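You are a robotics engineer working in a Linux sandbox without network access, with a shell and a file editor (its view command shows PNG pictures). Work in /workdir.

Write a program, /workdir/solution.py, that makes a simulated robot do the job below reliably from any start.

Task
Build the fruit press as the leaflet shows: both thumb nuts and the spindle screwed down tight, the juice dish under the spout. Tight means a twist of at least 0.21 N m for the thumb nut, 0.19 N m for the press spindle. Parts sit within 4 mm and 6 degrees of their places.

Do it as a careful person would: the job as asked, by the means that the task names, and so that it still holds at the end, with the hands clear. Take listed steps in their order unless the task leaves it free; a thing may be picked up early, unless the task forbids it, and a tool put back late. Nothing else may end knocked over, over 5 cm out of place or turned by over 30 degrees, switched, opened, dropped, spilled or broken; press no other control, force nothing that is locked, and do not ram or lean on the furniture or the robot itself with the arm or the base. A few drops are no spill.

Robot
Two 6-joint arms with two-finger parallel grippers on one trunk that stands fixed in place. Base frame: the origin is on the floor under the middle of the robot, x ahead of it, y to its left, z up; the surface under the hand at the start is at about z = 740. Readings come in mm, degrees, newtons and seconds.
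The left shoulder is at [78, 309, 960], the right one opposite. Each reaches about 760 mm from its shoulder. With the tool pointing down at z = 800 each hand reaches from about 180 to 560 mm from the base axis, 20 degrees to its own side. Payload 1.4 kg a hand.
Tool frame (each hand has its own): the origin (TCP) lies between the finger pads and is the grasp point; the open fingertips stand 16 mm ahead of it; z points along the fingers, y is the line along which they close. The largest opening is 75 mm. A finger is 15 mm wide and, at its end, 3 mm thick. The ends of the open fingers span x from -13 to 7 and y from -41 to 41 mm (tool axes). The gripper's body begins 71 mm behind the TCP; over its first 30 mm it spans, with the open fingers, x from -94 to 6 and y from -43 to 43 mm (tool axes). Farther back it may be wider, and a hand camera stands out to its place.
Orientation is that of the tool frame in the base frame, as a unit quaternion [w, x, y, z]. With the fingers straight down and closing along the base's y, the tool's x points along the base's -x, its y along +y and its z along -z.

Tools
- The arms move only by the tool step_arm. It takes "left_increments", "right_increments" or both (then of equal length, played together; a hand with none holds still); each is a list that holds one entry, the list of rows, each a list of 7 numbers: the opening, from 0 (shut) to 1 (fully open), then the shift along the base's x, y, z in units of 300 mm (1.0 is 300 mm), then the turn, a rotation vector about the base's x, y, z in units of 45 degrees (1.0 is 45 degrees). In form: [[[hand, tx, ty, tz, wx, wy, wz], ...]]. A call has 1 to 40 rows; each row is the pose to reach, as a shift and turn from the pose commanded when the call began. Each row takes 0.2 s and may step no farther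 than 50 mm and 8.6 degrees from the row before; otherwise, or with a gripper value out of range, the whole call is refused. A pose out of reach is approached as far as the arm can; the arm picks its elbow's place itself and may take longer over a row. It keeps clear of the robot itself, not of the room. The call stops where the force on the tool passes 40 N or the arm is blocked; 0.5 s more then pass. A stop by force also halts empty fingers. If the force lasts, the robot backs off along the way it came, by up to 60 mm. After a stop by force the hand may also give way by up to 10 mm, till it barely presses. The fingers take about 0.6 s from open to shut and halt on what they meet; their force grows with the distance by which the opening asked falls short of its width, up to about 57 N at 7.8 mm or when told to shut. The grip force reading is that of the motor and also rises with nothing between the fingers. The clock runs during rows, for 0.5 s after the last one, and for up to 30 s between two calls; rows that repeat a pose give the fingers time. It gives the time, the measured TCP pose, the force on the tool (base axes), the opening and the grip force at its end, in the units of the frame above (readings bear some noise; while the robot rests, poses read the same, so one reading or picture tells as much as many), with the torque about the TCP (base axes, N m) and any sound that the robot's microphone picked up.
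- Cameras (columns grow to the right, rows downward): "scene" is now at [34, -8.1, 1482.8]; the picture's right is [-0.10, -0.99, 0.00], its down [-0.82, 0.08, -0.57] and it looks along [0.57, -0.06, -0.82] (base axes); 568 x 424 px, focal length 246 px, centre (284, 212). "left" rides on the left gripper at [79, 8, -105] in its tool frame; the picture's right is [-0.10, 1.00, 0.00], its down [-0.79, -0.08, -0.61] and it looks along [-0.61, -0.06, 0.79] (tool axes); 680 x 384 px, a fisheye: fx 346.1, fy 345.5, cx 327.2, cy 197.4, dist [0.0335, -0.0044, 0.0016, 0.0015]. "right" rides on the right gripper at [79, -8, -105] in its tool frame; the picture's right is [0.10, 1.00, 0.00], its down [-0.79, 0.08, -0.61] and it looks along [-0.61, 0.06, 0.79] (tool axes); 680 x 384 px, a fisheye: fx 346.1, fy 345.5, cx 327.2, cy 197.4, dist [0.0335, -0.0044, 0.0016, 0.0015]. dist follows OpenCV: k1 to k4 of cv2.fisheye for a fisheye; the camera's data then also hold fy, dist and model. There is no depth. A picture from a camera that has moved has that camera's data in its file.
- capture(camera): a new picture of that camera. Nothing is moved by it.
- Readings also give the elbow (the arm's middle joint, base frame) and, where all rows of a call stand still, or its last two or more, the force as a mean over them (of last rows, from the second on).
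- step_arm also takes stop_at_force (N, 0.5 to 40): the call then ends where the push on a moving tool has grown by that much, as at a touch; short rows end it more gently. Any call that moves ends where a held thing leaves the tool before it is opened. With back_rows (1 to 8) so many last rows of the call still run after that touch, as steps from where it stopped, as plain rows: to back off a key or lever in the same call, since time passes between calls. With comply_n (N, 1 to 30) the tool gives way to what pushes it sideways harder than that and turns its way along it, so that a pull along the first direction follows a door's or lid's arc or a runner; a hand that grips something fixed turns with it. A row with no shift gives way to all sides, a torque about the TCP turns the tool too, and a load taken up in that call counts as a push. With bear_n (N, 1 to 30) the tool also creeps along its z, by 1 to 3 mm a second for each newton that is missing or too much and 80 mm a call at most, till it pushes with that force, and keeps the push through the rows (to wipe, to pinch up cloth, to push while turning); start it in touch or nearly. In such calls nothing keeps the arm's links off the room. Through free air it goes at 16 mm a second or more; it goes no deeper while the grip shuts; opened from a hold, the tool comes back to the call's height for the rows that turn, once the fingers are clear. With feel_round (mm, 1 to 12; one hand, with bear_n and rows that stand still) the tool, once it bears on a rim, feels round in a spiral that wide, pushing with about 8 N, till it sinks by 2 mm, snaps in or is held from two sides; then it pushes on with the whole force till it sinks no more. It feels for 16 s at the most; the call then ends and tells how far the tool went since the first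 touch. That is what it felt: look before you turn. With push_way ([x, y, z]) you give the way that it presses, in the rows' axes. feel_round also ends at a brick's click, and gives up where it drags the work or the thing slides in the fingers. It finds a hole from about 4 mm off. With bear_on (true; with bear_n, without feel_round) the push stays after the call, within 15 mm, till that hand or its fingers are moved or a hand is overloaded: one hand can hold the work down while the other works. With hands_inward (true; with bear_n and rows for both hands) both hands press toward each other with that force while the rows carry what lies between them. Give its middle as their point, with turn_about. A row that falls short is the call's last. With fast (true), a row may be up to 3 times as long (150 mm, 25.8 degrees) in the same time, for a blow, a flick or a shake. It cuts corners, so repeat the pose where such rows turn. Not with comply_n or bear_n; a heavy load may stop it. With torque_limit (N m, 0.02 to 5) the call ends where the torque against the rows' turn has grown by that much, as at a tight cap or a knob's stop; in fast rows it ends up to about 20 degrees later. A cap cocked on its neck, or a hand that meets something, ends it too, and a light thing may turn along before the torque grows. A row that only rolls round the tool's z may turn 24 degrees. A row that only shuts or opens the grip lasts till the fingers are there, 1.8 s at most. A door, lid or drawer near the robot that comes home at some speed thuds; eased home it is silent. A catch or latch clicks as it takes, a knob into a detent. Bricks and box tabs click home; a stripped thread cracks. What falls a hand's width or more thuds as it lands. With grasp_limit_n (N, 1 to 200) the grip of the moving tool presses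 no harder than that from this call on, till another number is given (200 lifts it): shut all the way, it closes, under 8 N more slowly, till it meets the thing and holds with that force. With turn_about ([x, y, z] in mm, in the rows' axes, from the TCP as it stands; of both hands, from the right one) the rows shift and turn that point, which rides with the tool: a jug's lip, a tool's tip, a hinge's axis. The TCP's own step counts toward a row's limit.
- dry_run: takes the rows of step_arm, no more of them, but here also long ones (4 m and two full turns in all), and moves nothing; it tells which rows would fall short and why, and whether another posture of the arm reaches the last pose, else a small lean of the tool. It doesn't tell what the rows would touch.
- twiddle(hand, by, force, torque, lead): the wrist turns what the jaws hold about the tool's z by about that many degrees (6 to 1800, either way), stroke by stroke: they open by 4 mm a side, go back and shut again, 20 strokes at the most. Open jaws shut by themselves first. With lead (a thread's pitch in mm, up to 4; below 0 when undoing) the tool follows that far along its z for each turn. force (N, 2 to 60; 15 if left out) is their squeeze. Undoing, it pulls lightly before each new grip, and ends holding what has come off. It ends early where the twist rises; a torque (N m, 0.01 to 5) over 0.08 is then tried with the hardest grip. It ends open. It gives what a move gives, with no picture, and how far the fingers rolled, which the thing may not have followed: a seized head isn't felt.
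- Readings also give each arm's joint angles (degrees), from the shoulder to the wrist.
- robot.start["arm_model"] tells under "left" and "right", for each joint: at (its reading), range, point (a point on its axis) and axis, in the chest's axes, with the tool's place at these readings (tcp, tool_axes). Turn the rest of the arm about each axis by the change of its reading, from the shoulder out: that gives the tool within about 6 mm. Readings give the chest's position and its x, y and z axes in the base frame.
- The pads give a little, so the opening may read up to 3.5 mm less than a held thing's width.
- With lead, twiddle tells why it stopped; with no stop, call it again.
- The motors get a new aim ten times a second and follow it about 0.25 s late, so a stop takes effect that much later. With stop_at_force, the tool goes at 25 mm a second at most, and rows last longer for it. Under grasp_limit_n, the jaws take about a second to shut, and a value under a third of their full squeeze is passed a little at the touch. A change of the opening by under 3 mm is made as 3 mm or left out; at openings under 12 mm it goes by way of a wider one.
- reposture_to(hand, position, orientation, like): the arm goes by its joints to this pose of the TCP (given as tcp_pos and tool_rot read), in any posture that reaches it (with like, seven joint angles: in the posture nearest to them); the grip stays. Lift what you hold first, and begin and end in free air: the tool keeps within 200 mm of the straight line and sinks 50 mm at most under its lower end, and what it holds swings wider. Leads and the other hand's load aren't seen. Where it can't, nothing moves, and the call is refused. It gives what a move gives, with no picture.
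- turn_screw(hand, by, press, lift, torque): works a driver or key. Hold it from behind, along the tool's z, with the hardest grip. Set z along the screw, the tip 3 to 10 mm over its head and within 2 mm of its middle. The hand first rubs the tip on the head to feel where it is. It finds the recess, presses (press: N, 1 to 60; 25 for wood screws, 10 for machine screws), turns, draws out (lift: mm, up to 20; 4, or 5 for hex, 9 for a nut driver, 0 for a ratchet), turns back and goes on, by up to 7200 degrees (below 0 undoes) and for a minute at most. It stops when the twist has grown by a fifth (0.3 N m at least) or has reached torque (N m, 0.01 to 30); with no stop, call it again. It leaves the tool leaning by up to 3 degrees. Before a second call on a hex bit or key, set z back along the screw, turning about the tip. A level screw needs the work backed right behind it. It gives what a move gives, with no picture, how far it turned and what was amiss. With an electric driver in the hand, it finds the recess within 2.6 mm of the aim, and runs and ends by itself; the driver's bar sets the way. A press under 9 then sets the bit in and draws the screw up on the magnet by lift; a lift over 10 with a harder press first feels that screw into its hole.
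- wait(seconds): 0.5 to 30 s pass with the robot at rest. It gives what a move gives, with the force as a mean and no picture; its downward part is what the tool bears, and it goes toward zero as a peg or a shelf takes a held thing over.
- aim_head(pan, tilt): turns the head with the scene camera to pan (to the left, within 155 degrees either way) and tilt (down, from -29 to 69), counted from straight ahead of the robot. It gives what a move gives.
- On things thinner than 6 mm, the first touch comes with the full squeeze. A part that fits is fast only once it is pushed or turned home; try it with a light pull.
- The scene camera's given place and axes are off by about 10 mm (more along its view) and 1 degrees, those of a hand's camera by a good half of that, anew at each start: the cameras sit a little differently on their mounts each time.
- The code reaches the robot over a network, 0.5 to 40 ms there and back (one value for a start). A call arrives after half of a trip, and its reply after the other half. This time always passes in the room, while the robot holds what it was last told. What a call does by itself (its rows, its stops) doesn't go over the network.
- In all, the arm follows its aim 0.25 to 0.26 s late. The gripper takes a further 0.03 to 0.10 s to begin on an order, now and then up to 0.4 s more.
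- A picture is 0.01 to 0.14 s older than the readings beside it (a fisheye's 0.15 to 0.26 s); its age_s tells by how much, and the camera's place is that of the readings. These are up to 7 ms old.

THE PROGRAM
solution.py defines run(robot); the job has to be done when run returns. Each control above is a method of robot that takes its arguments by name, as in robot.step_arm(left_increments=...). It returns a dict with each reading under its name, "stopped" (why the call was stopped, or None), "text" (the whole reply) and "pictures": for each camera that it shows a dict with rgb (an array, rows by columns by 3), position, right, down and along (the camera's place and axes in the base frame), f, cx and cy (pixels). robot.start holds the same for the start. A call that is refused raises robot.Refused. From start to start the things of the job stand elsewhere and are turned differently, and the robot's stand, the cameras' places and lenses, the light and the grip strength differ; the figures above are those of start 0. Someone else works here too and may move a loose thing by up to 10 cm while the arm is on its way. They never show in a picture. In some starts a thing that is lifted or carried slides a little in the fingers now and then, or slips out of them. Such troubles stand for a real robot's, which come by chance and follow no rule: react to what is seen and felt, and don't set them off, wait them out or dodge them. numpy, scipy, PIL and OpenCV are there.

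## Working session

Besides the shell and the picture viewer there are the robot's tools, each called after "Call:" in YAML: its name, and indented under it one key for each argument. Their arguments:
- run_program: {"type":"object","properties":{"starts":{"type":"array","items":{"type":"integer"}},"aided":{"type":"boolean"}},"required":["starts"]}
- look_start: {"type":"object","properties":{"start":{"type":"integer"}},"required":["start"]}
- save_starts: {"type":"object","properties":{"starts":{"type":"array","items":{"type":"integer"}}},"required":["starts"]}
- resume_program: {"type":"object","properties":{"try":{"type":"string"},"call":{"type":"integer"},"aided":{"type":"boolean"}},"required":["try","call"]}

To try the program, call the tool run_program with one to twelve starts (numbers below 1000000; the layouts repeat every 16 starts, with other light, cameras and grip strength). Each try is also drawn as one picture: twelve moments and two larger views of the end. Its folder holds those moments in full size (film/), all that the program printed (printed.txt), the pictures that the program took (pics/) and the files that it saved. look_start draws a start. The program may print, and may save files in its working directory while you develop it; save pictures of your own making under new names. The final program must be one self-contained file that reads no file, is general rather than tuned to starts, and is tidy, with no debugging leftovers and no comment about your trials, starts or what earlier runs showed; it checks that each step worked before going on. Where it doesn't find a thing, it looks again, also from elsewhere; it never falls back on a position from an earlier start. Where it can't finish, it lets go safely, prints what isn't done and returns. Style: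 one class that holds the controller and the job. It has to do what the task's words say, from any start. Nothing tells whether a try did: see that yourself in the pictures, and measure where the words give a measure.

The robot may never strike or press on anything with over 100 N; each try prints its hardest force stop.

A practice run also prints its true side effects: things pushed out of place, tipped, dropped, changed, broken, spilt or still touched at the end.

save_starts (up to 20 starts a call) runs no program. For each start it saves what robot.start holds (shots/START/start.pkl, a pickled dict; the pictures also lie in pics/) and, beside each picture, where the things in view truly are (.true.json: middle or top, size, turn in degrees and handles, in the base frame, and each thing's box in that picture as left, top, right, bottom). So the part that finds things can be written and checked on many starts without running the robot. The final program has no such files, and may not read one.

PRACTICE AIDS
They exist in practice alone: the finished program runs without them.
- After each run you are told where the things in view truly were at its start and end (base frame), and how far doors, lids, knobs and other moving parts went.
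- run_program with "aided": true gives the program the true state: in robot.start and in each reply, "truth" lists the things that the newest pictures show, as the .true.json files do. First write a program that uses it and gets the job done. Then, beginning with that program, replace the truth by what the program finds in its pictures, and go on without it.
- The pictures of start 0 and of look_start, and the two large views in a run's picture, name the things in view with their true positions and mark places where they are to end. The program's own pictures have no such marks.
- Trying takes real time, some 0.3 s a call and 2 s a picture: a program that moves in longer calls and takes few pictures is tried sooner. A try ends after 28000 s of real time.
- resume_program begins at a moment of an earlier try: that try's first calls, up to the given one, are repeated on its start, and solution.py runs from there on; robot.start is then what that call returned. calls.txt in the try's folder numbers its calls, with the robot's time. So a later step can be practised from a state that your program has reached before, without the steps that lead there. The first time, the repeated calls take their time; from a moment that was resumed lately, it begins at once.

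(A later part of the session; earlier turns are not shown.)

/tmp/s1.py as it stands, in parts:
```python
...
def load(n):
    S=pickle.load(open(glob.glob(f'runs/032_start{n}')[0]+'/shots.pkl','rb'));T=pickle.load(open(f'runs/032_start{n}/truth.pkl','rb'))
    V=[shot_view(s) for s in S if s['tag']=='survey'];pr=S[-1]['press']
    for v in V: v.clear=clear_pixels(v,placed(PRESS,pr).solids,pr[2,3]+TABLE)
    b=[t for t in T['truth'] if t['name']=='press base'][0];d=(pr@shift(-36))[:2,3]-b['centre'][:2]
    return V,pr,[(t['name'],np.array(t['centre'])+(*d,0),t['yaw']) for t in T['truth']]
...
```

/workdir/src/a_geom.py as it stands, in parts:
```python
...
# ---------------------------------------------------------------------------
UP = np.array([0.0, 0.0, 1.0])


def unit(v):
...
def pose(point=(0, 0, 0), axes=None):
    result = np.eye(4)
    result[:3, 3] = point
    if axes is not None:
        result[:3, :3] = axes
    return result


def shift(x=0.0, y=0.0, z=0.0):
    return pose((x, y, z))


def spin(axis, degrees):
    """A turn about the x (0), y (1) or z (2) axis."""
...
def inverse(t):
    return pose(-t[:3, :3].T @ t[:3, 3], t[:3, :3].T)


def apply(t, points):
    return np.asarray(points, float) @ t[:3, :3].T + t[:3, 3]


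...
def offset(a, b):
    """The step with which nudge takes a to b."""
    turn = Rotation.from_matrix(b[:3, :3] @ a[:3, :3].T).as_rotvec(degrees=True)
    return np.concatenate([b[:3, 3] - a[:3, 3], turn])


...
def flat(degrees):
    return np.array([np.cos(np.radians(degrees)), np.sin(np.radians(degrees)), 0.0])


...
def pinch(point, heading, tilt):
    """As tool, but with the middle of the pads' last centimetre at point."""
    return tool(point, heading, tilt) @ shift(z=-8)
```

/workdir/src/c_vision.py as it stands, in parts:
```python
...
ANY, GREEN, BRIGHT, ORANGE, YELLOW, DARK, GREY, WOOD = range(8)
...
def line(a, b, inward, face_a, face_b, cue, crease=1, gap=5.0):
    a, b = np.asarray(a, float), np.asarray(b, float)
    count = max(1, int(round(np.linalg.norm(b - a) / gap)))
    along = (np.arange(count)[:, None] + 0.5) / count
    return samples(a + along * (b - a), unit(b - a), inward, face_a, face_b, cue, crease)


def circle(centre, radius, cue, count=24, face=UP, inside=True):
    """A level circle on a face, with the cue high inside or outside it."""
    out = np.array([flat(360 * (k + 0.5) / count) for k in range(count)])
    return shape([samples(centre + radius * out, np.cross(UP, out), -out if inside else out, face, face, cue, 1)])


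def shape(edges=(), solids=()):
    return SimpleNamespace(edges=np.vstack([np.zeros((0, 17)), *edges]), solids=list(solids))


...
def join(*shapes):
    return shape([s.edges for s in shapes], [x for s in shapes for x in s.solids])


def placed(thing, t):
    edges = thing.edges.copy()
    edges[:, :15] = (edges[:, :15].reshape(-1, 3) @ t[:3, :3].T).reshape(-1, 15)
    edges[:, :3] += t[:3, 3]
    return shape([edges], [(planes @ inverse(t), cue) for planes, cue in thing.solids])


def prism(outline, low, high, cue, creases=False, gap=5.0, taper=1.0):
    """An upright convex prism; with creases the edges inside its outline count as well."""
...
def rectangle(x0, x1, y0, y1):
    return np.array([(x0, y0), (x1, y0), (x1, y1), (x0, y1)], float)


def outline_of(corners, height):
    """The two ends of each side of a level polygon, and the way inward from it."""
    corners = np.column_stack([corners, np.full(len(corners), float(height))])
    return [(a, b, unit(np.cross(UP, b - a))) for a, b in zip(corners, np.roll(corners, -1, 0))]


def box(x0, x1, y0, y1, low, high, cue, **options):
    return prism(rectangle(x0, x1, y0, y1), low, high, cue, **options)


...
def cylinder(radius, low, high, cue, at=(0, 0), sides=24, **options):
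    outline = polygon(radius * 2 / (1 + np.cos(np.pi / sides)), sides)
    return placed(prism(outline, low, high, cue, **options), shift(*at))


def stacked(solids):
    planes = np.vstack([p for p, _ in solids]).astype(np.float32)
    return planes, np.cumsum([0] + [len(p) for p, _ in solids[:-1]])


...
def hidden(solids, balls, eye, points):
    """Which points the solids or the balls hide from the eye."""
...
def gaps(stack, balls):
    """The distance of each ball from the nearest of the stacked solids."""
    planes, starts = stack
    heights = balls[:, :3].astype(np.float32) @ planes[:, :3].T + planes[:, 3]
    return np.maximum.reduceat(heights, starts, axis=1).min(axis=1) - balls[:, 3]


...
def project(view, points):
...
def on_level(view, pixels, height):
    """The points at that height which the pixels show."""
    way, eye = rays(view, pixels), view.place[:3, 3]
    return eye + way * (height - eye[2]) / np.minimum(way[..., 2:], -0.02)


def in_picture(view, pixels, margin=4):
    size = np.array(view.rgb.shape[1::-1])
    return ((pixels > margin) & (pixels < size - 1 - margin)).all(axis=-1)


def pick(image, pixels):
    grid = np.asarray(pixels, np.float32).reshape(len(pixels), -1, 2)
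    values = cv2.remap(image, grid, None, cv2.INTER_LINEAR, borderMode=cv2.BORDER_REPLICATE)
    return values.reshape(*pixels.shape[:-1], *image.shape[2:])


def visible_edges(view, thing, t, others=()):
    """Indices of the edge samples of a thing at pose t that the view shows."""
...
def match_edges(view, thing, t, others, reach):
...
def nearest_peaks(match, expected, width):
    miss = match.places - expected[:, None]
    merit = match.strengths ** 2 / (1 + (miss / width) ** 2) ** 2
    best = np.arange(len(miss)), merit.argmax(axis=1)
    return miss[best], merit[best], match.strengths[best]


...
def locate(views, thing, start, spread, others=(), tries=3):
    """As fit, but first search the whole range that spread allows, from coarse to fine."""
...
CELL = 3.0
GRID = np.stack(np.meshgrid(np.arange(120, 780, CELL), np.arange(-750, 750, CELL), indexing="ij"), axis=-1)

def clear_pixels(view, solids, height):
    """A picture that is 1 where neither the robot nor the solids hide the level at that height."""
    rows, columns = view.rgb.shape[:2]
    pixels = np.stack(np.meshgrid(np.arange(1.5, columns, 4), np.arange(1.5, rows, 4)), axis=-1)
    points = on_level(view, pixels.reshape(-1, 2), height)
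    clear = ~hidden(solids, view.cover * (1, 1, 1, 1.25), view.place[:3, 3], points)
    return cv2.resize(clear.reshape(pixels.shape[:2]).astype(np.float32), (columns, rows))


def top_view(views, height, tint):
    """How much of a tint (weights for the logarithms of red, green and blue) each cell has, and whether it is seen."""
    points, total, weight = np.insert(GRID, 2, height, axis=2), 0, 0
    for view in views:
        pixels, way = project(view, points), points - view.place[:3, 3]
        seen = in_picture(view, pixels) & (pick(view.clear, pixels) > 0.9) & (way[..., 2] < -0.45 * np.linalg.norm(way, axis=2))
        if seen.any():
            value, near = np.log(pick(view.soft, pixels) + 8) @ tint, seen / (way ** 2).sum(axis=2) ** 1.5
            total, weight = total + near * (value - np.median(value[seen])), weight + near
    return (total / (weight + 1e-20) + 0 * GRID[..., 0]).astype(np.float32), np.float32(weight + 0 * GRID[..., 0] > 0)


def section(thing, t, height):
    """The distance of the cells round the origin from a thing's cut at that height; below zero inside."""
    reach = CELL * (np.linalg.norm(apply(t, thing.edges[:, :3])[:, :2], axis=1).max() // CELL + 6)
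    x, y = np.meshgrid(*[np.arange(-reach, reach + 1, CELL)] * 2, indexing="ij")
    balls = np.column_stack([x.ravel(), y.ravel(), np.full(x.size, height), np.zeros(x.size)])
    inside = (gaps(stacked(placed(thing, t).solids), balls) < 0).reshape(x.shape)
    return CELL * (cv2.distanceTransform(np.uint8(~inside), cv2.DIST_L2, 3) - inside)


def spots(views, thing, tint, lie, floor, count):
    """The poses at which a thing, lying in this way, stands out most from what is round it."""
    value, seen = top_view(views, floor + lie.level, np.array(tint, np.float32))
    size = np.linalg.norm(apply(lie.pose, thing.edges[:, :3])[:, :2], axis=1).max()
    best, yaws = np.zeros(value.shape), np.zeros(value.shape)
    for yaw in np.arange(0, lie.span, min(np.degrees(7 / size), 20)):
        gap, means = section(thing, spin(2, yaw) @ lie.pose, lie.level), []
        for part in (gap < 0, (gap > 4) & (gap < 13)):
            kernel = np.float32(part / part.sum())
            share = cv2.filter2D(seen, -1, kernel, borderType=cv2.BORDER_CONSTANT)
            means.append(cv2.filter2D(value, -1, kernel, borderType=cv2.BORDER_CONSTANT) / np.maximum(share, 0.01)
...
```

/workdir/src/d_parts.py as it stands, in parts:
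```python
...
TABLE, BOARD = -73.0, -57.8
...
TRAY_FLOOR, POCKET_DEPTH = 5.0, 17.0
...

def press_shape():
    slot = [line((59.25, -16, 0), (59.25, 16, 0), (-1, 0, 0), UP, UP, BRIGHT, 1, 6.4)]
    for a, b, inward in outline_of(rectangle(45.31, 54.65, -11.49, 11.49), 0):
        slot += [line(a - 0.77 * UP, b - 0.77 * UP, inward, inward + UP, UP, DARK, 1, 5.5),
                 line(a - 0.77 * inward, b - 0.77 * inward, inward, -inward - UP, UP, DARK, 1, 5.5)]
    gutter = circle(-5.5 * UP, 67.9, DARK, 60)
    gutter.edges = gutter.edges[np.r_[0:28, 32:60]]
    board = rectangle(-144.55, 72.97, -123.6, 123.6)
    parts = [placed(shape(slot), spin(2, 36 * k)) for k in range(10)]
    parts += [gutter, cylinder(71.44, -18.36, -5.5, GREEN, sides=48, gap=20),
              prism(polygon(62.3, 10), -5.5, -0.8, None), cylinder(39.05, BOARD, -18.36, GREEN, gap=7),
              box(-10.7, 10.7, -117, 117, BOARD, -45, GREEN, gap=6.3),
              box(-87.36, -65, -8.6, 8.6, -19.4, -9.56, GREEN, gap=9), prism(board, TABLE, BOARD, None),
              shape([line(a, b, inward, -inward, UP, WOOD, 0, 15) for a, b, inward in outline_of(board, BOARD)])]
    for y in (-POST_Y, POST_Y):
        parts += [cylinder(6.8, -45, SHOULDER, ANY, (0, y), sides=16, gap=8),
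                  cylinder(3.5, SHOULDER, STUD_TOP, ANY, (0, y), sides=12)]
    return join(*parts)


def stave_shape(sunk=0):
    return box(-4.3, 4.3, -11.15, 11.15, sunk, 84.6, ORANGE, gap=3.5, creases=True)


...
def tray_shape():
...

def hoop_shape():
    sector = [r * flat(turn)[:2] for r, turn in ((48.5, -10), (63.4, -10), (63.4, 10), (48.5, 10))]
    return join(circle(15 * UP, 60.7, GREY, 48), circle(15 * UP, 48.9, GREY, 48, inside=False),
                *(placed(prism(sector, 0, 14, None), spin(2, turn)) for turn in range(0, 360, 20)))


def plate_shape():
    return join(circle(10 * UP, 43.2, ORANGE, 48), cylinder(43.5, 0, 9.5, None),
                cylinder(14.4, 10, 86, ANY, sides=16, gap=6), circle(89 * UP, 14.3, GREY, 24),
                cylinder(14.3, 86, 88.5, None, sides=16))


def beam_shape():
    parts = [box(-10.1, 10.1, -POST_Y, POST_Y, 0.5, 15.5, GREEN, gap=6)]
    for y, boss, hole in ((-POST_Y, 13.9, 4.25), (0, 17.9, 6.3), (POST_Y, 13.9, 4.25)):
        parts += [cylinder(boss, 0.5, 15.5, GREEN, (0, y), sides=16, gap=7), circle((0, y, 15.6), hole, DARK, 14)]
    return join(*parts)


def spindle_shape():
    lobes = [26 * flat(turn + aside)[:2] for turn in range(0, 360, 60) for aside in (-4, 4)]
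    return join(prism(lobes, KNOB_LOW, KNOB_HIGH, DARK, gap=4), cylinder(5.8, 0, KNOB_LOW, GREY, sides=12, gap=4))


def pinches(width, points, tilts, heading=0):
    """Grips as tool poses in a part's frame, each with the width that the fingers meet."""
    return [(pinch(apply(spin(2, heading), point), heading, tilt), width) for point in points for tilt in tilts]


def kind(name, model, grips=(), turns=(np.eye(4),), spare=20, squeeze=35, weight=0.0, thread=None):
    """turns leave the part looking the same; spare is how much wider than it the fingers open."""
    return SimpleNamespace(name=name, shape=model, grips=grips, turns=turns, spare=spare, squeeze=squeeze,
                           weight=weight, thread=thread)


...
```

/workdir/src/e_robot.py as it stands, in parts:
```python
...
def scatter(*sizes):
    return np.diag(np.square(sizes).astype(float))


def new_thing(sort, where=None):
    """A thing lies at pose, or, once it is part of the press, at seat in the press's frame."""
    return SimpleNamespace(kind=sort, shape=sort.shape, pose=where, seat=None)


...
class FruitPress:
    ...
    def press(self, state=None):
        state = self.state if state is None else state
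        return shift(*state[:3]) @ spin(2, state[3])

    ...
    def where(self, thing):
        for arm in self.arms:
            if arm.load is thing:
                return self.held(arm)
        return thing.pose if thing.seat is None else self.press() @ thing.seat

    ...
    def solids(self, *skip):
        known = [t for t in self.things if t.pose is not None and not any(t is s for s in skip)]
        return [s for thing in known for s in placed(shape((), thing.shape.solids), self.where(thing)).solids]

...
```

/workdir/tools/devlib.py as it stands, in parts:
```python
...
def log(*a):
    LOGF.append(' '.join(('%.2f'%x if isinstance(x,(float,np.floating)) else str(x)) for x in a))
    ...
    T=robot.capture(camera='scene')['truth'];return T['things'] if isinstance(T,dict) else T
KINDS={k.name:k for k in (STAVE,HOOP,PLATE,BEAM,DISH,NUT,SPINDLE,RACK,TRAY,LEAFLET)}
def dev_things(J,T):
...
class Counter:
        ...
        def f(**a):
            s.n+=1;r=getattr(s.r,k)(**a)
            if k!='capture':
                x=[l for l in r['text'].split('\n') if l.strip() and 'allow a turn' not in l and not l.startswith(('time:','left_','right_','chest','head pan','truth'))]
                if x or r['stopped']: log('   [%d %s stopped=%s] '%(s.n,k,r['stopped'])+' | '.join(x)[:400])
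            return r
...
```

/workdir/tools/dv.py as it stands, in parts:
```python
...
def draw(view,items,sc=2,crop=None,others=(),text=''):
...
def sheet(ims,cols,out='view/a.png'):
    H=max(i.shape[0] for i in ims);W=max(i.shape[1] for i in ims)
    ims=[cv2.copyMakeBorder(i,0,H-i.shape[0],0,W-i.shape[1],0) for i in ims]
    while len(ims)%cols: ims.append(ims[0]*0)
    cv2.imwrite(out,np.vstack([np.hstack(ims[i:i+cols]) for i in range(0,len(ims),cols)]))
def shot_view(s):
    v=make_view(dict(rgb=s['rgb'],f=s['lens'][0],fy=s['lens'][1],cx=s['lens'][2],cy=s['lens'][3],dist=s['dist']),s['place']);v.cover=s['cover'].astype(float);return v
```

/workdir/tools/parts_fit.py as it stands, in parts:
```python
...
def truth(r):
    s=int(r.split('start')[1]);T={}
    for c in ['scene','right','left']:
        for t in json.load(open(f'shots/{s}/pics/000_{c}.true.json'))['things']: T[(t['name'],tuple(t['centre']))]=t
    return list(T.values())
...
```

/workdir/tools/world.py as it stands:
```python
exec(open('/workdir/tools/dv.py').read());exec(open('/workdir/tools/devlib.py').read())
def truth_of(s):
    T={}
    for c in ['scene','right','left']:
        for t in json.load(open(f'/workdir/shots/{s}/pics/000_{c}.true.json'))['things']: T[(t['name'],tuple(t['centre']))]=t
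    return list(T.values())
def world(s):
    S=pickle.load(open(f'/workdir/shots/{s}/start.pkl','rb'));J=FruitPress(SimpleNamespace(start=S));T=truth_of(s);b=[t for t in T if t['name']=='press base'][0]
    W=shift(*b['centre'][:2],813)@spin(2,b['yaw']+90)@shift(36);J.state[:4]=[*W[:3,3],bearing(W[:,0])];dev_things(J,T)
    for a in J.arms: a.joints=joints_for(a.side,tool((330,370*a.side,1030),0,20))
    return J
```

```bash
cd /workdir && python - <<'E'
p='src/c_vision.py';s=open(p).read()
a=s.index('def clear_pixels');s=s[:a]+'''def clear_pixels(view, solids, height):
    """A picture that is 1 where neither the robot nor the solids hide the level at that height."""
    rows, columns = view.rgb.shape[:2]
    pixels = np.stack(np.meshgrid(np.arange(2, columns, 5), np.arange(2, rows, 5)), axis=-1)
    lines = np.array_split(on_level(view, pixels.reshape(-1, 2), height), 8)
    clear = ~np.concatenate([hidden(solids, view.cover * (1, 1, 1, 1.2), view.place[:3, 3], p) for p in lines])
    return cv2.erode(cv2.resize(np.float32(clear.reshape(pixels.shape[:2])), (columns, rows)), np.ones((5, 5)))


def top_view(views, masks, height, tint):
    """How much of a tint (weights for the logarithms of red, green and blue) each cell has, and whether it is seen."""
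    points, (total, weight) = np.insert(GRID, 2, height, axis=2), np.zeros((2, *GRID.shape[:2]))
    for view, mask in zip(views, masks):
        pixels, way = project(view, points), points - view.place[:3, 3]
        distance = np.linalg.norm(way, axis=2)
        seen = in_picture(view, pixels) & (pick(mask, pixels) > 0.9) & (way[..., 2] < -0.4 * distance)
        if seen.any():
            value = np.log(pick(view.soft, pixels) + 8) @ tint
            total += seen * (value - np.median(value[seen])) / distance ** 3
            weight += seen / distance ** 3
    return np.float32(total / (weight + 1e-20)), np.float32(weight > 0)


def section(thing, t, height):
    """The ways to the cells round the origin, and how far they are outside a thing's cut at that height."""
    reach = CELL * (np.linalg.norm(apply(t, thing.edges[:, :3])[:, :2], axis=1).max() // CELL + 6)
    ways = np.stack(np.meshgrid(*[np.arange(-reach, reach + 1, CELL)] * 2, indexing="ij"), axis=-1)
    balls = np.insert(ways.reshape(-1, 2), [2, 2], [height, 0], axis=1)
    outside = (gaps(stacked(placed(thing, t).solids), balls) > 0).reshape(ways.shape[:2])
    return ways, CELL * cv2.distanceTransform(np.uint8(outside), cv2.DIST_L2, 3)


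def spots(value, seen, thing, lie, count):
    """The merits and the poses on the floor with which a thing stands out most from all round it."""
    def mean(part, least):
        kernel = np.float32(part / part.sum())
        share = cv2.filter2D(seen, -1, kernel, borderType=cv2.BORDER_CONSTANT)
        return cv2.filter2D(value, -1, kernel, borderType=cv2.BORDER_CONSTANT) / np.where(share > least, share, np.nan)

    size = np.linalg.norm(apply(lie.pose, thing.edges[:, :3])[:, :2], axis=1).max()
    best, yaws = np.zeros((2, *value.shape))
    for yaw in np.arange(0, lie.span, min(np.degrees(7 / size), 20)):
        ways, gap = section(thing, spin(2, yaw) @ lie.pose, lie.level)
        band = (gap > 4) & (gap < 13)
        sides = np.fmax.reduce([mean(band & (ways @ flat(yaw + turn)[:2] > 0.7 * np.linalg.norm(ways, axis=2)), 0.2)
                                for turn in range(0, 360, 90)])
        merit = np.nan_to_num(mean(gap == 0, 0.5) - (mean(band, 0.4) + sides) / 2)
        best, yaws = np.maximum(best, merit), np.where(merit > best, yaw, yaws)
    found = []
    for _ in range(count):
        top = np.unravel_index(best.argmax(), best.shape)
        found.append((best[top], shift(*GRID[top]) @ spin(2, yaws[top]) @ lie.pose))
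        best[np.linalg.norm(GRID - GRID[top], axis=2) < np.clip(0.7 * size, 22, 150)] = 0
    return found
'''
open(p,'w').write(s)
p='src/d_parts.py';s=open(p).read()
a=s.index('def kind(');s=s[:a]+'''def lie(t, level, span=1):
    """A way of lying on the floor, the height of its most telling cut, and the range of turns that differ."""
    return SimpleNamespace(pose=t, level=level, span=span)


def kind(name, model, tint=None, lies=(), grips=(), turns=(LEVEL,), spare=20, squeeze=35, weight=0.0, thread=None):
    """turns leave the part looking the same; spare is how much wider than it the fingers open."""
    return SimpleNamespace(name=name, shape=model, tint=tint, lies=lies, grips=grips, turns=turns, spare=spare,
                           squeeze=squeeze, weight=weight, thread=thread)


STAVE_PATH = [(0, 0, 22), (0, 0, 7)]
ROUND = [spin(2, turn) for turn in range(0, 360, 12)]
HALVES = [LEVEL, spin(2, 180)]
WARM, COOL = (1, 0, -1), (-1, 0, 1)
POCKETS = [shift(x, y, TRAY_FLOOR) for x in (53, 118) for y in range(-100, 101, 50)]
PRESS = press_shape()
SURROUNDINGS = join(box(0, 1200, -900, 900, -200, TABLE, None), box(-300, 165, -700, 700, -200, 85, None))
UNKNOWN = kind("table's load", box(0, 900, -900, 900, 0, 105, None))
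LEAFLET = kind("leaflet", placed(box(-12, 60, -260, 260, 0, 320, None), spin(1, 30)))
TRAY = kind("tray", tray_shape(), COOL, [lie(LEVEL, 3, 180)])
RACK = kind("tray of staves", join(TRAY.shape, *(placed(box(-8, 8, -15, 15, 0, POCKET_DEPTH - 1, None), pocket)
                                                 for pocket in POCKETS)))
CADDY = kind("tray of parts", join(TRAY.shape, cylinder(12, 0, 32, None, (105, -85), sides=8)))
STAVE = kind("stave", stave_shape(), WARM,
             [lie(shift(z=4.3) @ spin(1, 90) @ shift(z=-42.3), 7, 180), lie(LEVEL, 50, 180),
              lie(shift(z=11.2) @ spin(0, 90) @ shift(z=-42.3), 14, 180)],
             pinches(23, [(0, 0, 82), (0, 0, 85), (-3, 0, 85)], range(0, 91, 10))
             + pinches(9, [(0, 0, 82), (0, 0, 85)], range(-20, 91, 10), 90),
             HALVES + [shift(z=85) @ spin(0, 180) @ half for half in HALVES], spare=14)
HOOP = kind("hoop", hoop_shape(), COOL, [lie(LEVEL, 12)],
            pinches(13.5, [(0, 55.7, 15.5), (0, -55.7, 15.5)], range(0, 51, 10)), ROUND, weight=2.0)
PLATE = kind("pressing plate", plate_shape(), WARM, [lie(LEVEL, 8)],
             pinches(29, [(0, 0, 83)], range(10, 71, 10)), ROUND, weight=1.3)
BEAM = kind("cross beam", beam_shape(), (-1, 1, 0), [lie(LEVEL, 12, 180)],
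            [grip for heading in range(70, 111, 10) for grip in pinches(36, [(0, 0, 13)], range(0, 51, 10), heading)],
            HALVES, squeeze=200, weight=6.4)
NUT = kind("thumb nut", join(cylinder(14.9, 5.7, 18, YELLOW, gap=4), circle(18 * UP, 4.05, DARK, 12),
                             cylinder(8, 0, 5.7, None)), (0, 1, -1), [lie(LEVEL, 14)],
           pinches(30, [(0, 0, 14.5)], range(0, 56, 5)), ROUND, spare=16, weight=0.6,
           thread=SimpleNamespace(pitch=1.25, height=14.5, width=30, squeeze=40))
SPINDLE = kind("spindle", spindle_shape(), (-1.2, 0, 0.8), [lie(shift(z=26) @ spin(1, 90) @ shift(z=-76), 26, 360)],
               [(pinch((-18, 0, 76), 0, 90) @ spin(2, roll), 16) for roll in (-90, 90)], ROUND, squeeze=200, weight=1.0,
               thread=SimpleNamespace(pitch=3.0, height=79, width=52, squeeze=25))
DISH = kind("juice dish", join(cylinder(27.9, 1, 32.5, BRIGHT, taper=0.9, gap=7),
                               circle(32.5 * UP, 24.5, BRIGHT, inside=False)), (-0.9, 0, 1.1), [lie(LEVEL, 25)],
            pinches(55, [(0, 0, 24)], range(10, 61, 10)), ROUND, squeeze=20)
'''
open(p,'w').write(s)
p='src/a_geom.py';s=open(p).read();s=s.replace("UP = np.array([0.0, 0.0, 1.0])\n","UP = np.array([0.0, 0.0, 1.0])\nLEVEL = np.eye(4)\n");open(p,'w').write(s)
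p='tools/devlib.py';s=open(p).read();s=s.replace("RACK,TRAY,LEAFLET)}","RACK,TRAY,LEAFLET,CADDY,UNKNOWN)}");open(p,'w').write(s)
E
cat > src/f_find.py <<'E'
    # -- finding the parts ------------------------------------------------------------------------
    def table(self):
        return self.state[2] + TABLE

    def floor_at(self, point):
        """The height of the table, the tray or the press's board there."""
        stack = stacked(placed(PRESS, self.press()).solids + [
            s for t in self.things if t.kind.name.startswith("tray") for s in placed(TRAY.shape, t.pose).solids])
        levels = [self.table() + level for level in (BOARD - TABLE, TRAY_FLOOR)]
        return next((z for z in levels if gaps(stack, np.array([[*point[:2], z - 1, 0]])) < 0), self.table())

    def confirm(self, views, model, start, spread, others):
        """Fit a shape in the three views that show it best."""
        def worth(view):
            return len(visible_edges(view, model, start, others)) / np.linalg.norm(view.place[:3, 3] - start[:3, 3])
        return locate(sorted(views, key=worth)[:-4:-1], model, start, spread, others)

    def hunt(self, sort, views, lies, count=4):
        """The fits of a kind of thing among all that the views show and that is not known yet, best first."""
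        others = placed(PRESS, self.press()).solids + self.solids()
        masks, fits = [clear_pixels(view, others, self.table() + 17) for view in views], []
        for way in lies:
            value, seen = top_view(views, masks, self.table() + 3 + way.level, sort.tint)
            for merit, start in spots(value, seen, sort.shape, way, count):
                floor = self.table() if sort is TRAY else self.floor_at(apply(start @ inverse(way.pose), (0, 0, 0)))
                spread = scatter(6, 6, 1, .2, .2, 1.5) if sort is TRAY else scatter(4, 4, 2, 1.5, 1.5, 4)
                found = self.confirm(views, sort.shape, shift(z=floor) @ start, spread, others)
                found.merit = merit
                fits.append(found)
        return sorted(fits, key=lambda f: -f.share - min(f.merit, 0.3))
E
cat > /tmp/s2.py <<'E'
exec(open('/workdir/tools/world.py').read())
def setup(n):
    S=pickle.load(open(f'runs/032_start{n}/shots.pkl','rb'));T=pickle.load(open(f'runs/032_start{n}/truth.pkl','rb'));J=world(n%16);J.state=T['state'];pr=J.press()
    V=[]
    for s in S:
        if s['tag']=='survey': v=shot_view(s);v.place=pr@inverse(s['press'])@v.place;V.append(v)
    b=[t for t in T['truth'] if t['name']=='press base'][0];d=(pr@shift(-36))[:2,3]-b['centre'][:2];J.things=[new_thing(LEAFLET,shift(pr[0,3]+135,pr[1,3],J.table()))]
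    return J,V,[(t['name'],np.array(t['centre'])+(*d,0),t['yaw']) for t in T['truth']]
if __name__=='__main__':
  for n in eval(sys.argv[1]):
    t0=time.time();J,V,T=setup(n);print('--',n,end=' ')
    for k,c in ((TRAY,2),(BEAM,1),(NUT,2),(HOOP,1),(PLATE,1),(SPINDLE,1),(DISH,1)):
        r=J.hunt(k,V,k.lies,c+2);tt=[t[1][:2] for t in T if t[0].endswith(k.name)]
        print(k.name.split()[-1],' '.join('%.2f/%.2f/%d'%(f.merit,f.share,f.count)+('' if i>=c else '(%.0f)'%min(np.linalg.norm(f.pose[:2,3]-t) for t in tt) if tt else str(f.pose[:2,3].round())) for i,f in enumerate(r[:c+1])),end='; ')
        J.things+=[new_thing(k,f.pose) for f in r[:c]]
    print(' t %.0f'%(time.time()-t0))
    pickle.dump([(t.kind.name,t.pose) for t in J.things],open(f'view/found{n}.pkl','wb'))
E
(python /tmp/s2.py "(19,21,22)" > /tmp/o1 2>&1 &  python /tmp/s2.py "(24,27,31)" > /tmp/o2 2>&1; wait); cat /tmp/o1 /tmp/o2
```

```text
-- 19 tray 0.16/0.67/188[ 417. -343.] 0.19/0.20/53[363. 247.] 0.17/0.05/8; beam 0.41/0.94/321(3) 0.18/0.28/92; nut 0.76/0.87/86(88) 0.71/0.87/109(1) 0.12/0.26/33; hoop 0.12/0.91/234(2) 0.09/0.24/47; plate 0.32/0.80/170(4) 0.11/0.25/44; spindle 0.42/0.42/66[387. -87.] 0.25/0.41/96; dish 0.16/0.25/42(201) 0.18/0.13/13;  t 27
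-- 21 tray 0.21/0.86/230[ 393. -391.] 0.19/0.73/221[390. 208.] 0.25/0.09/18; beam 0.41/0.92/241(3) 0.20/0.23/82; nut 0.76/0.81/102(116) 0.71/0.76/64(5) 0.10/0.30/38; hoop 0.16/0.82/205(1) 0.11/0.45/45; plate 0.32/0.80/227(2) 0.14/0.13/34; spindle 0.33/0.53/67[473. -72.] 0.35/0.37/59; dish 0.16/0.91/127(3) 0.16/0.28/36;  t 24
-- 22 tray 0.19/0.87/251[ 460. -278.] 0.18/0.19/59[436. 321.] 0.17/0.11/16; beam 0.40/0.89/316(7) 0.18/0.28/88; nut 0.63/0.87/73(7) 0.73/0.86/108(163) 0.13/0.33/41; hoop 0.13/1.00/239(8) 0.14/0.35/35; plate 0.34/0.82/258(5) 0.14/0.33/96; spindle 0.29/0.34/38[525. 104.] 0.40/0.28/26; dish 0.18/0.87/141(11) 0.15/0.24/41;  t 25
-- 24 tray 0.18/0.77/205[ 459. -298.] 0.20/0.48/125[442. 287.] 0.14/0.13/18; beam 0.40/0.81/224(1) 0.18/0.26/97; nut 0.69/0.99/106(1) 0.72/0.95/120(155) 0.13/0.21/14; hoop 0.16/0.95/230(2) 0.07/0.28/59; plate 0.29/0.76/212(1) 0.12/0.30/47; spindle 0.37/0.45/71[451.  47.] 0.37/0.42/74; dish 0.29/0.83/123(1) 0.14/0.28/48;  t 30
-- 27 tray 0.19/0.88/263[ 453. -323.] 0.21/0.35/90[447. 246.] 0.24/0.04/10; beam 0.40/0.83/236(1) 0.19/0.22/81; nut 0.72/0.85/107(117) 0.75/0.78/94(1) 0.11/0.33/42; hoop 0.12/0.80/211(3) 0.08/0.29/69; plate 0.31/0.81/232(1) 0.10/0.26/47; spindle 0.40/0.36/60[456.   3.] 0.37/0.36/71; dish 0.15/0.32/56(100) 0.17/0.26/27;  t 27
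-- 31 tray 0.20/0.35/94[386. 246.] 0.16/0.18/42[ 377. -320.] 0.16/0.04/10; beam 0.38/0.90/326(2) 0.18/0.37/143; nut 0.67/0.99/116(198) 0.74/0.93/114(2) 0.12/0.25/31; hoop 0.14/0.91/231(4) 0.09/0.29/55; plate 0.31/0.88/226(1) 0.12/0.30/51; spindle 0.42/0.41/65[415. -84.] 0.42/0.35/56; dish 0.17/0.72/102(2) 0.15/0.28/49;  t 22
```

```bash
cd /workdir && cat > /tmp/s3.py <<'E'
exec(open('/tmp/s2.py').read().split("if __name__")[0])
out=[]
for n in (19,31):
    J,V,T=setup(n);F=pickle.load(open(f'view/found{n}.pkl','rb'))
    for k,keepk in ((TRAY,()),(SPINDLE,('cross beam','thumb nut','hoop','pressing plate'))):
        J.things[1:]=[new_thing(KINDS[a],p) for a,p in F if a in keepk]
        others=placed(PRESS,J.press()).solids+J.solids();masks=[clear_pixels(v,others,J.table()+17) for v in V]
        val,seen=top_view(V,masks,J.table()+3+k.lies[0].level,k.tint)
        im=cv2.cvtColor(np.clip(128+val*200,0,255).astype(np.uint8),cv2.COLOR_GRAY2BGR);im[seen==0]=(90,0,0)
        for m,p in spots(val,seen,k.shape,k.lies[0],3):
            for e in apply(p,k.shape.edges[:,:3]): im[int((e[0]-120)/3)%220,int((e[1]+750)/3)%500]=(0,0,255)
        out.append(cv2.resize(im[::-1,::-1],None,fx=1.5,fy=1.5))
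sheet(out,2)
E
python /tmp/s3.py
```

```text
(no output)
```

View /workdir/view/a.png

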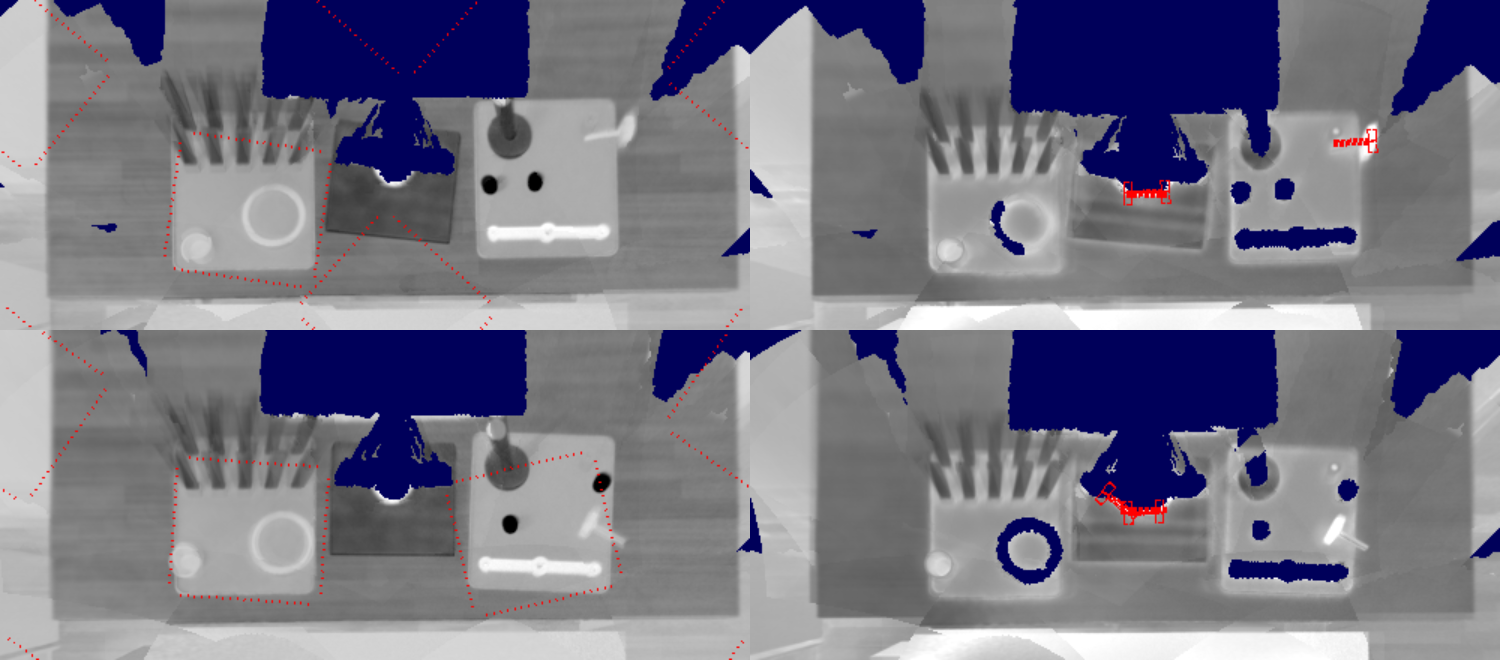

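```bash
cd /workdir && cat > /tmp/p1.py <<'E'
exec(open('/workdir/tools/world.py').read())
S=pickle.load(open('runs/032_start27/shots.pkl','rb'));ims=[]
for k in (3,13):
    v=shot_view(S[k]);v.rgb=np.clip(v.rgb*1.6,0,255);c=project(v,apply(S[k]['press'],(0,0,-35)));ims.append(draw(v,[(PRESS,S[k]['press'])],2.2,(c[0]-170,max(c[1]-80,0),c[0]+170,c[1]+80)))
sheet(ims,2)
E
python /tmp/p1.py
```

```text
(no output)
```

View /workdir/view/a.png

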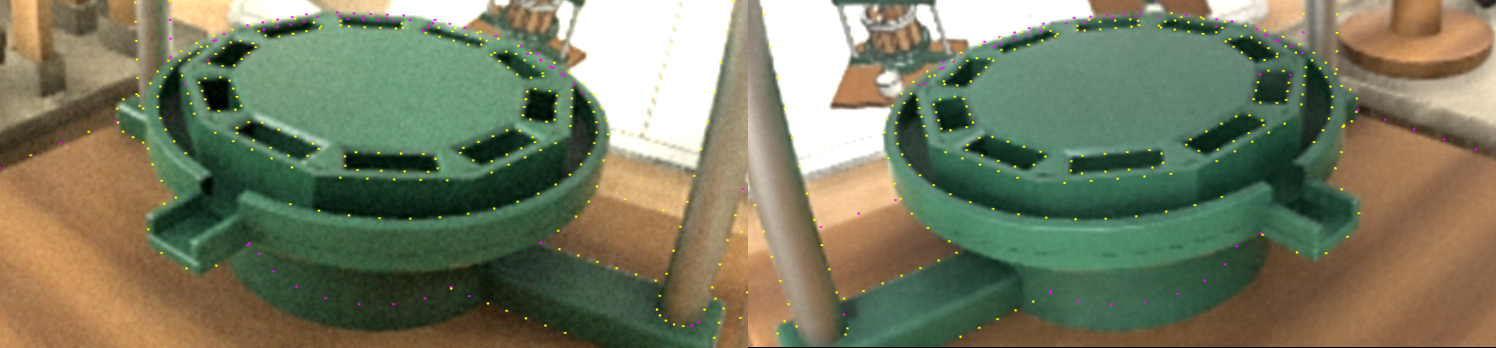

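```bash
cd /workdir && cat > /tmp/p2.py <<'E'
exec(open('/workdir/tools/world.py').read())
SS=[s for n in (27,21,22) for s in pickle.load(open(f'runs/032_start{n}/shots.pkl','rb')) if s['tag']=='press'];VV=[shot_view(s) for s in SS]
oth=join(cylinder(71.44,-18.36,-5.5,GREEN,sides=48),box(-10.7,10.7,-117,117,BOARD,-45,GREEN))
for r in range(44,60):
    th=join(cylinder(r,BOARD,-18.36,GREEN,gap=7),shape((),oth.solids));f=[]
    for s,v in zip(SS,VV):
        m=match_edges(v,th,s['press'],(),3)
        if m: miss,_,st=nearest_peaks(m,np.zeros(len(m.index)),1);f+=list((abs(miss)<1.2)&(st>.3))
    print(r,'%.2f'%np.mean(f),end='; ')
E
python /tmp/p2.py
```

```text
44 0.24; 45 0.18; 46 0.08; 47 0.08; 48 0.04; 49 0.37; 50 0.80; 51 0.66; 52 0.16; 53 0.17; 54 0.20; 55 0.17; 56 0.19; 57 0.20; 58 0.23; 59 0.24; 
```

```bash
cd /workdir && python - <<'E'
p='src/d_parts.py';s=open(p).read()
s=s.replace("cylinder(39.05, BOARD","cylinder(50.3, BOARD")
s=s.replace('''    board = rectangle(-144.55, 72.97, -123.6, 123.6)
''','')
s=s.replace('''GREEN, gap=9), prism(board, TABLE, BOARD, None),
              shape([line(a, b, inward, -inward, UP, WOOD, 0, 15) for a, b, inward in outline_of(board, BOARD)])]''','GREEN, gap=9)]')
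s=s.replace("def press_shape():","""def board_shape():
    board = rectangle(-144.55, 72.97, -123.6, 123.6)
    return join(prism(board, TABLE, BOARD, None),
                shape([line(a, b, inward, -inward, UP, WOOD, 0, 15) for a, b, inward in outline_of(board, BOARD)]))


def frame_shape():""")
s=s.replace("PRESS = press_shape()","FRAME = frame_shape()\nPRESS = join(FRAME, board_shape())")
s=s.replace('''LEAFLET = kind("leaflet", placed(box(-12, 60, -260, 260, 0, 320, None), spin(1, 30)))''','''LEAFLET = kind("leaflet", leaflet_shape())''')
s=s.replace("def hoop_shape():",'''def leaflet_shape():
    face = (-1, 0, 0)
    edges = [line((0, y, 4), (0, y, 160), (0, -y, 0), face, face, GREY, 1, 8) for y in (-210, 210)]
    edges.append(line((0, -210, 4), (0, 210, 4), UP, face, face, GREY, 1, 10))
    return placed(join(shape(edges), box(-1, 40, -212, 212, 3, 305, None)), spin(1, 30))


def hoop_shape():''')
s=s.replace('(-1.2, 0, 0.8)','(-0.6, -0.5, 0.8)')
open(p,'w').write(s)
p='src/c_vision.py';s=open(p).read()
s=s.replace('''    return ways, CELL * cv2.distanceTransform(np.uint8(outside), cv2.DIST_L2, 3)
''','''    return ways, CELL * np.subtract(*(cv2.distanceTransform(np.uint8(p), cv2.DIST_L2, 3) for p in (outside, ~outside)))
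''')
s=s.replace("mean(gap == 0, 0.5)","mean((gap < 0) & (gap > -16), 0.5)")
s=s.replace("total += seen * (value - np.median(value[seen])) / distance ** 3","total += seen * (value - np.median(value[seen])) / distance ** 3")
open(p,'w').write(s)
p='src/f_find.py';s=open(p).read()
s=s.replace('''        masks, fits = [clear_pixels(view, others, self.table() + 17) for view in views], []
''','''        known = placed(FRAME, self.press()).solids + self.solids(*self.trays())
        masks, fits = [clear_pixels(view, known, self.table() + 4) for view in views], []
''')
s=s.replace('''        stack = stacked(placed(PRESS, self.press()).solids + [
            s for t in self.things if t.kind.name.startswith("tray") for s in placed(TRAY.shape, t.pose).solids])
''','''        stack = stacked(placed(PRESS, self.press()).solids + [s for t in self.trays() for s in placed(TRAY.shape, t.pose).solids])
''')
s=s.replace('''    def floor_at(''','''    def all(self, *sorts):
        return [thing for thing in self.things if any(thing.kind is sort for sort in sorts)]

    def trays(self):
        return self.all(TRAY, RACK, CADDY)

    def floor_at(''')
s=s.replace('''            value, seen = top_view(views, masks, self.table() + 3 + way.level, sort.tint)
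''','''            value, seen = top_view(views, masks, self.table() + 3 + way.level, sort.tint)
            if sort is TRAY:
                value = np.clip(value, *np.percentile(value[seen > 0], (25, 85)))
''')
open(p,'w').write(s)
p='/tmp/s2.py';s=open(p).read()
s=s.replace("    return J,V,[","""    A=[]
    for s in S: v=shot_view(s);v.place=pr@inverse(s['press'])@v.place;A.append(v)
    f=J.confirm(A,LEAFLET.shape,J.things[0].pose,scatter(12,20,1,.3,.7,2.5),placed(PRESS,pr).solids);print('leaf %.2f'%f.share,f.count,offset(J.things[0].pose,f.pose).round(0),end=' ');J.things[0].pose=f.pose
    return J,V,[""")
open(p,'w').write(s)
E
(python /tmp/s2.py "(19,21,22)" > /tmp/o1 2>&1 &  python /tmp/s2.py "(24,27,31)" > /tmp/o2 2>&1; wait); cat /tmp/o1 /tmp/o2
```

```text
leaf 0.93 214 [13.  7. -0. -0. -0.  1.] -- 19 tray 0.16/0.67/189[ 417. -343.] 0.12/0.51/151[391. 262.] 0.08/0.07/20; beam 0.41/0.94/321(3) 0.18/0.25/84; nut 0.76/0.87/86(88) 0.71/0.87/109(1) 0.12/0.26/33; hoop 0.12/0.91/234(2) 0.09/0.24/47; plate 0.29/0.80/170(4) 0.08/0.29/43; spindle 0.19/0.42/100[ 487. -412.] 0.13/0.22/25; dish 0.15/0.78/106(5) 0.12/0.25/42;  t 26
leaf 0.95 227 [ 12. -35.   1.   0.  -0.  -0.] -- 21 tray 0.19/0.86/230[ 393. -391.] 0.13/0.81/248[397. 208.] 0.13/0.12/17; beam 0.41/0.92/241(3) 0.20/0.23/82; nut 0.76/0.81/102(116) 0.71/0.76/64(5) 0.10/0.30/38; hoop 0.16/0.82/205(1) 0.10/0.29/73; plate 0.28/0.79/224(2) 0.08/0.16/32; spindle 0.23/0.45/124[ 449. -495.] 0.16/0.37/11; dish 0.16/0.91/127(3) 0.12/0.33/10;  t 27
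leaf 0.95 221 [ 11. -13.   0.  -0.  -0.   1.] -- 22 tray 0.17/0.87/252[ 460. -278.] 0.11/0.69/193[458. 330.] 0.11/0.11/25; beam 0.40/0.89/316(7) 0.18/0.29/90; nut 0.63/0.87/73(7) 0.73/0.86/108(163) 0.13/0.33/41; hoop 0.13/1.00/239(8) 0.09/0.23/65; plate 0.30/0.82/258(5) 0.08/0.35/99; spindle 0.30/0.28/26[ 740. -507.] 0.30/0.25/42; dish 0.18/0.91/126(11) 0.11/0.27/27;  t 26
leaf 1.00 211 [ -3. -29.  -0.  -0.  -0.  -3.] -- 24 tray 0.18/0.77/205[ 459. -298.] 0.13/0.67/180[460. 302.] 0.09/0.10/21; beam 0.40/0.81/224(1) 0.18/0.26/97; nut 0.69/0.99/106(1) 0.72/0.95/120(155) 0.14/0.21/14; hoop 0.16/0.95/230(2) 0.07/0.10/26; plate 0.26/0.76/212(1) 0.08/0.29/45; spindle 0.24/0.16/30[ 699. -465.] 0.24/0.14/11; dish 0.31/0.83/123(1) 0.11/0.28/48;  t 26
leaf 1.00 199 [ -3. -10.  -0.  -0.  -0.  -2.] -- 27 tray 0.20/0.86/241[ 453. -323.] 0.13/0.47/127[461. 261.] 0.09/0.15/33; beam 0.40/0.83/236(1) 0.19/0.23/85; nut 0.72/0.85/107(117) 0.75/0.78/94(1) 0.11/0.33/42; hoop 0.12/0.80/211(3) 0.08/0.29/69; plate 0.28/0.81/232(1) 0.10/0.26/39; spindle 0.20/0.31/73[ 585. -343.] 0.18/0.24/68; dish 0.13/0.86/119(4) 0.11/0.32/56;  t 25
leaf 0.98 196 [-4. 30.  0. -0. -0.  0.] -- 31 tray 0.16/0.81/220[ 409. -334.] 0.13/0.44/125[404. 260.] 0.08/0.26/58; beam 0.38/0.89/250(2) 0.18/0.36/129; nut 0.67/0.97/122(198) 0.74/0.93/114(2) 0.12/0.25/31; hoop 0.14/0.91/231(4) 0.09/0.29/55; plate 0.29/0.85/229(1) 0.10/0.27/49; spindle 0.17/0.34/83[ 331. -375.] 0.13/0.26/61; dish 0.18/0.71/102(2) 0.12/0.28/48;  t 26
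```

```bash
cd /workdir && cat > /tmp/s4.py <<'E'
exec(open('/tmp/s2.py').read().split("if __name__")[0])
out=[]
for n in (19,21,27,31):
    J,V,T=setup(n);F=dict(pickle.load(open(f'view/found{n}.pkl','rb')));p=F['spindle'];print(p[:3,3],p[:3,2],p[:3,0],J.table())
    for v in V[1:4]:
        c=project(v,apply(p,(0,0,50)));v.rgb=np.clip(v.rgb*1.4,0,255);c=np.clip(c,(55,40),(625,344));out.append(draw(v,[(SPINDLE.shape,p)],3,(c[0]-55,c[1]-40,c[0]+55,c[1]+40)))
sheet(out,4)
E
python /tmp/s4.py | cut -c1-150
```

```text
leaf 0.93 214 [13.  7. -0. -0. -0.  1.] [ 487.39 -411.94  766.83] [ 0.13 -0.99  0.01] [ 0.01 -0.01 -1.  ] 742.1101086952411
leaf 0.95 227 [ 12. -35.   1.   0.  -0.  -0.] [ 449.39 -494.95  764.68] [-0.16 -0.99 -0.02] [ 0.    0.02 -1.  ] 742.0925483526146
leaf 1.00 199 [ -3. -10.  -0.  -0.  -0.  -2.] [ 585.06 -343.4   771.01] [-1.   -0.06 -0.  ] [ 0. -0. -1.] 740.7844664973248
leaf 0.98 196 [-4. 30.  0. -0. -0.  0.] [ 331.47 -375.29  769.2 ] [ 0.61 -0.79 -0.03] [-0.02  0.02 -1.  ] 740.4194234208275
```

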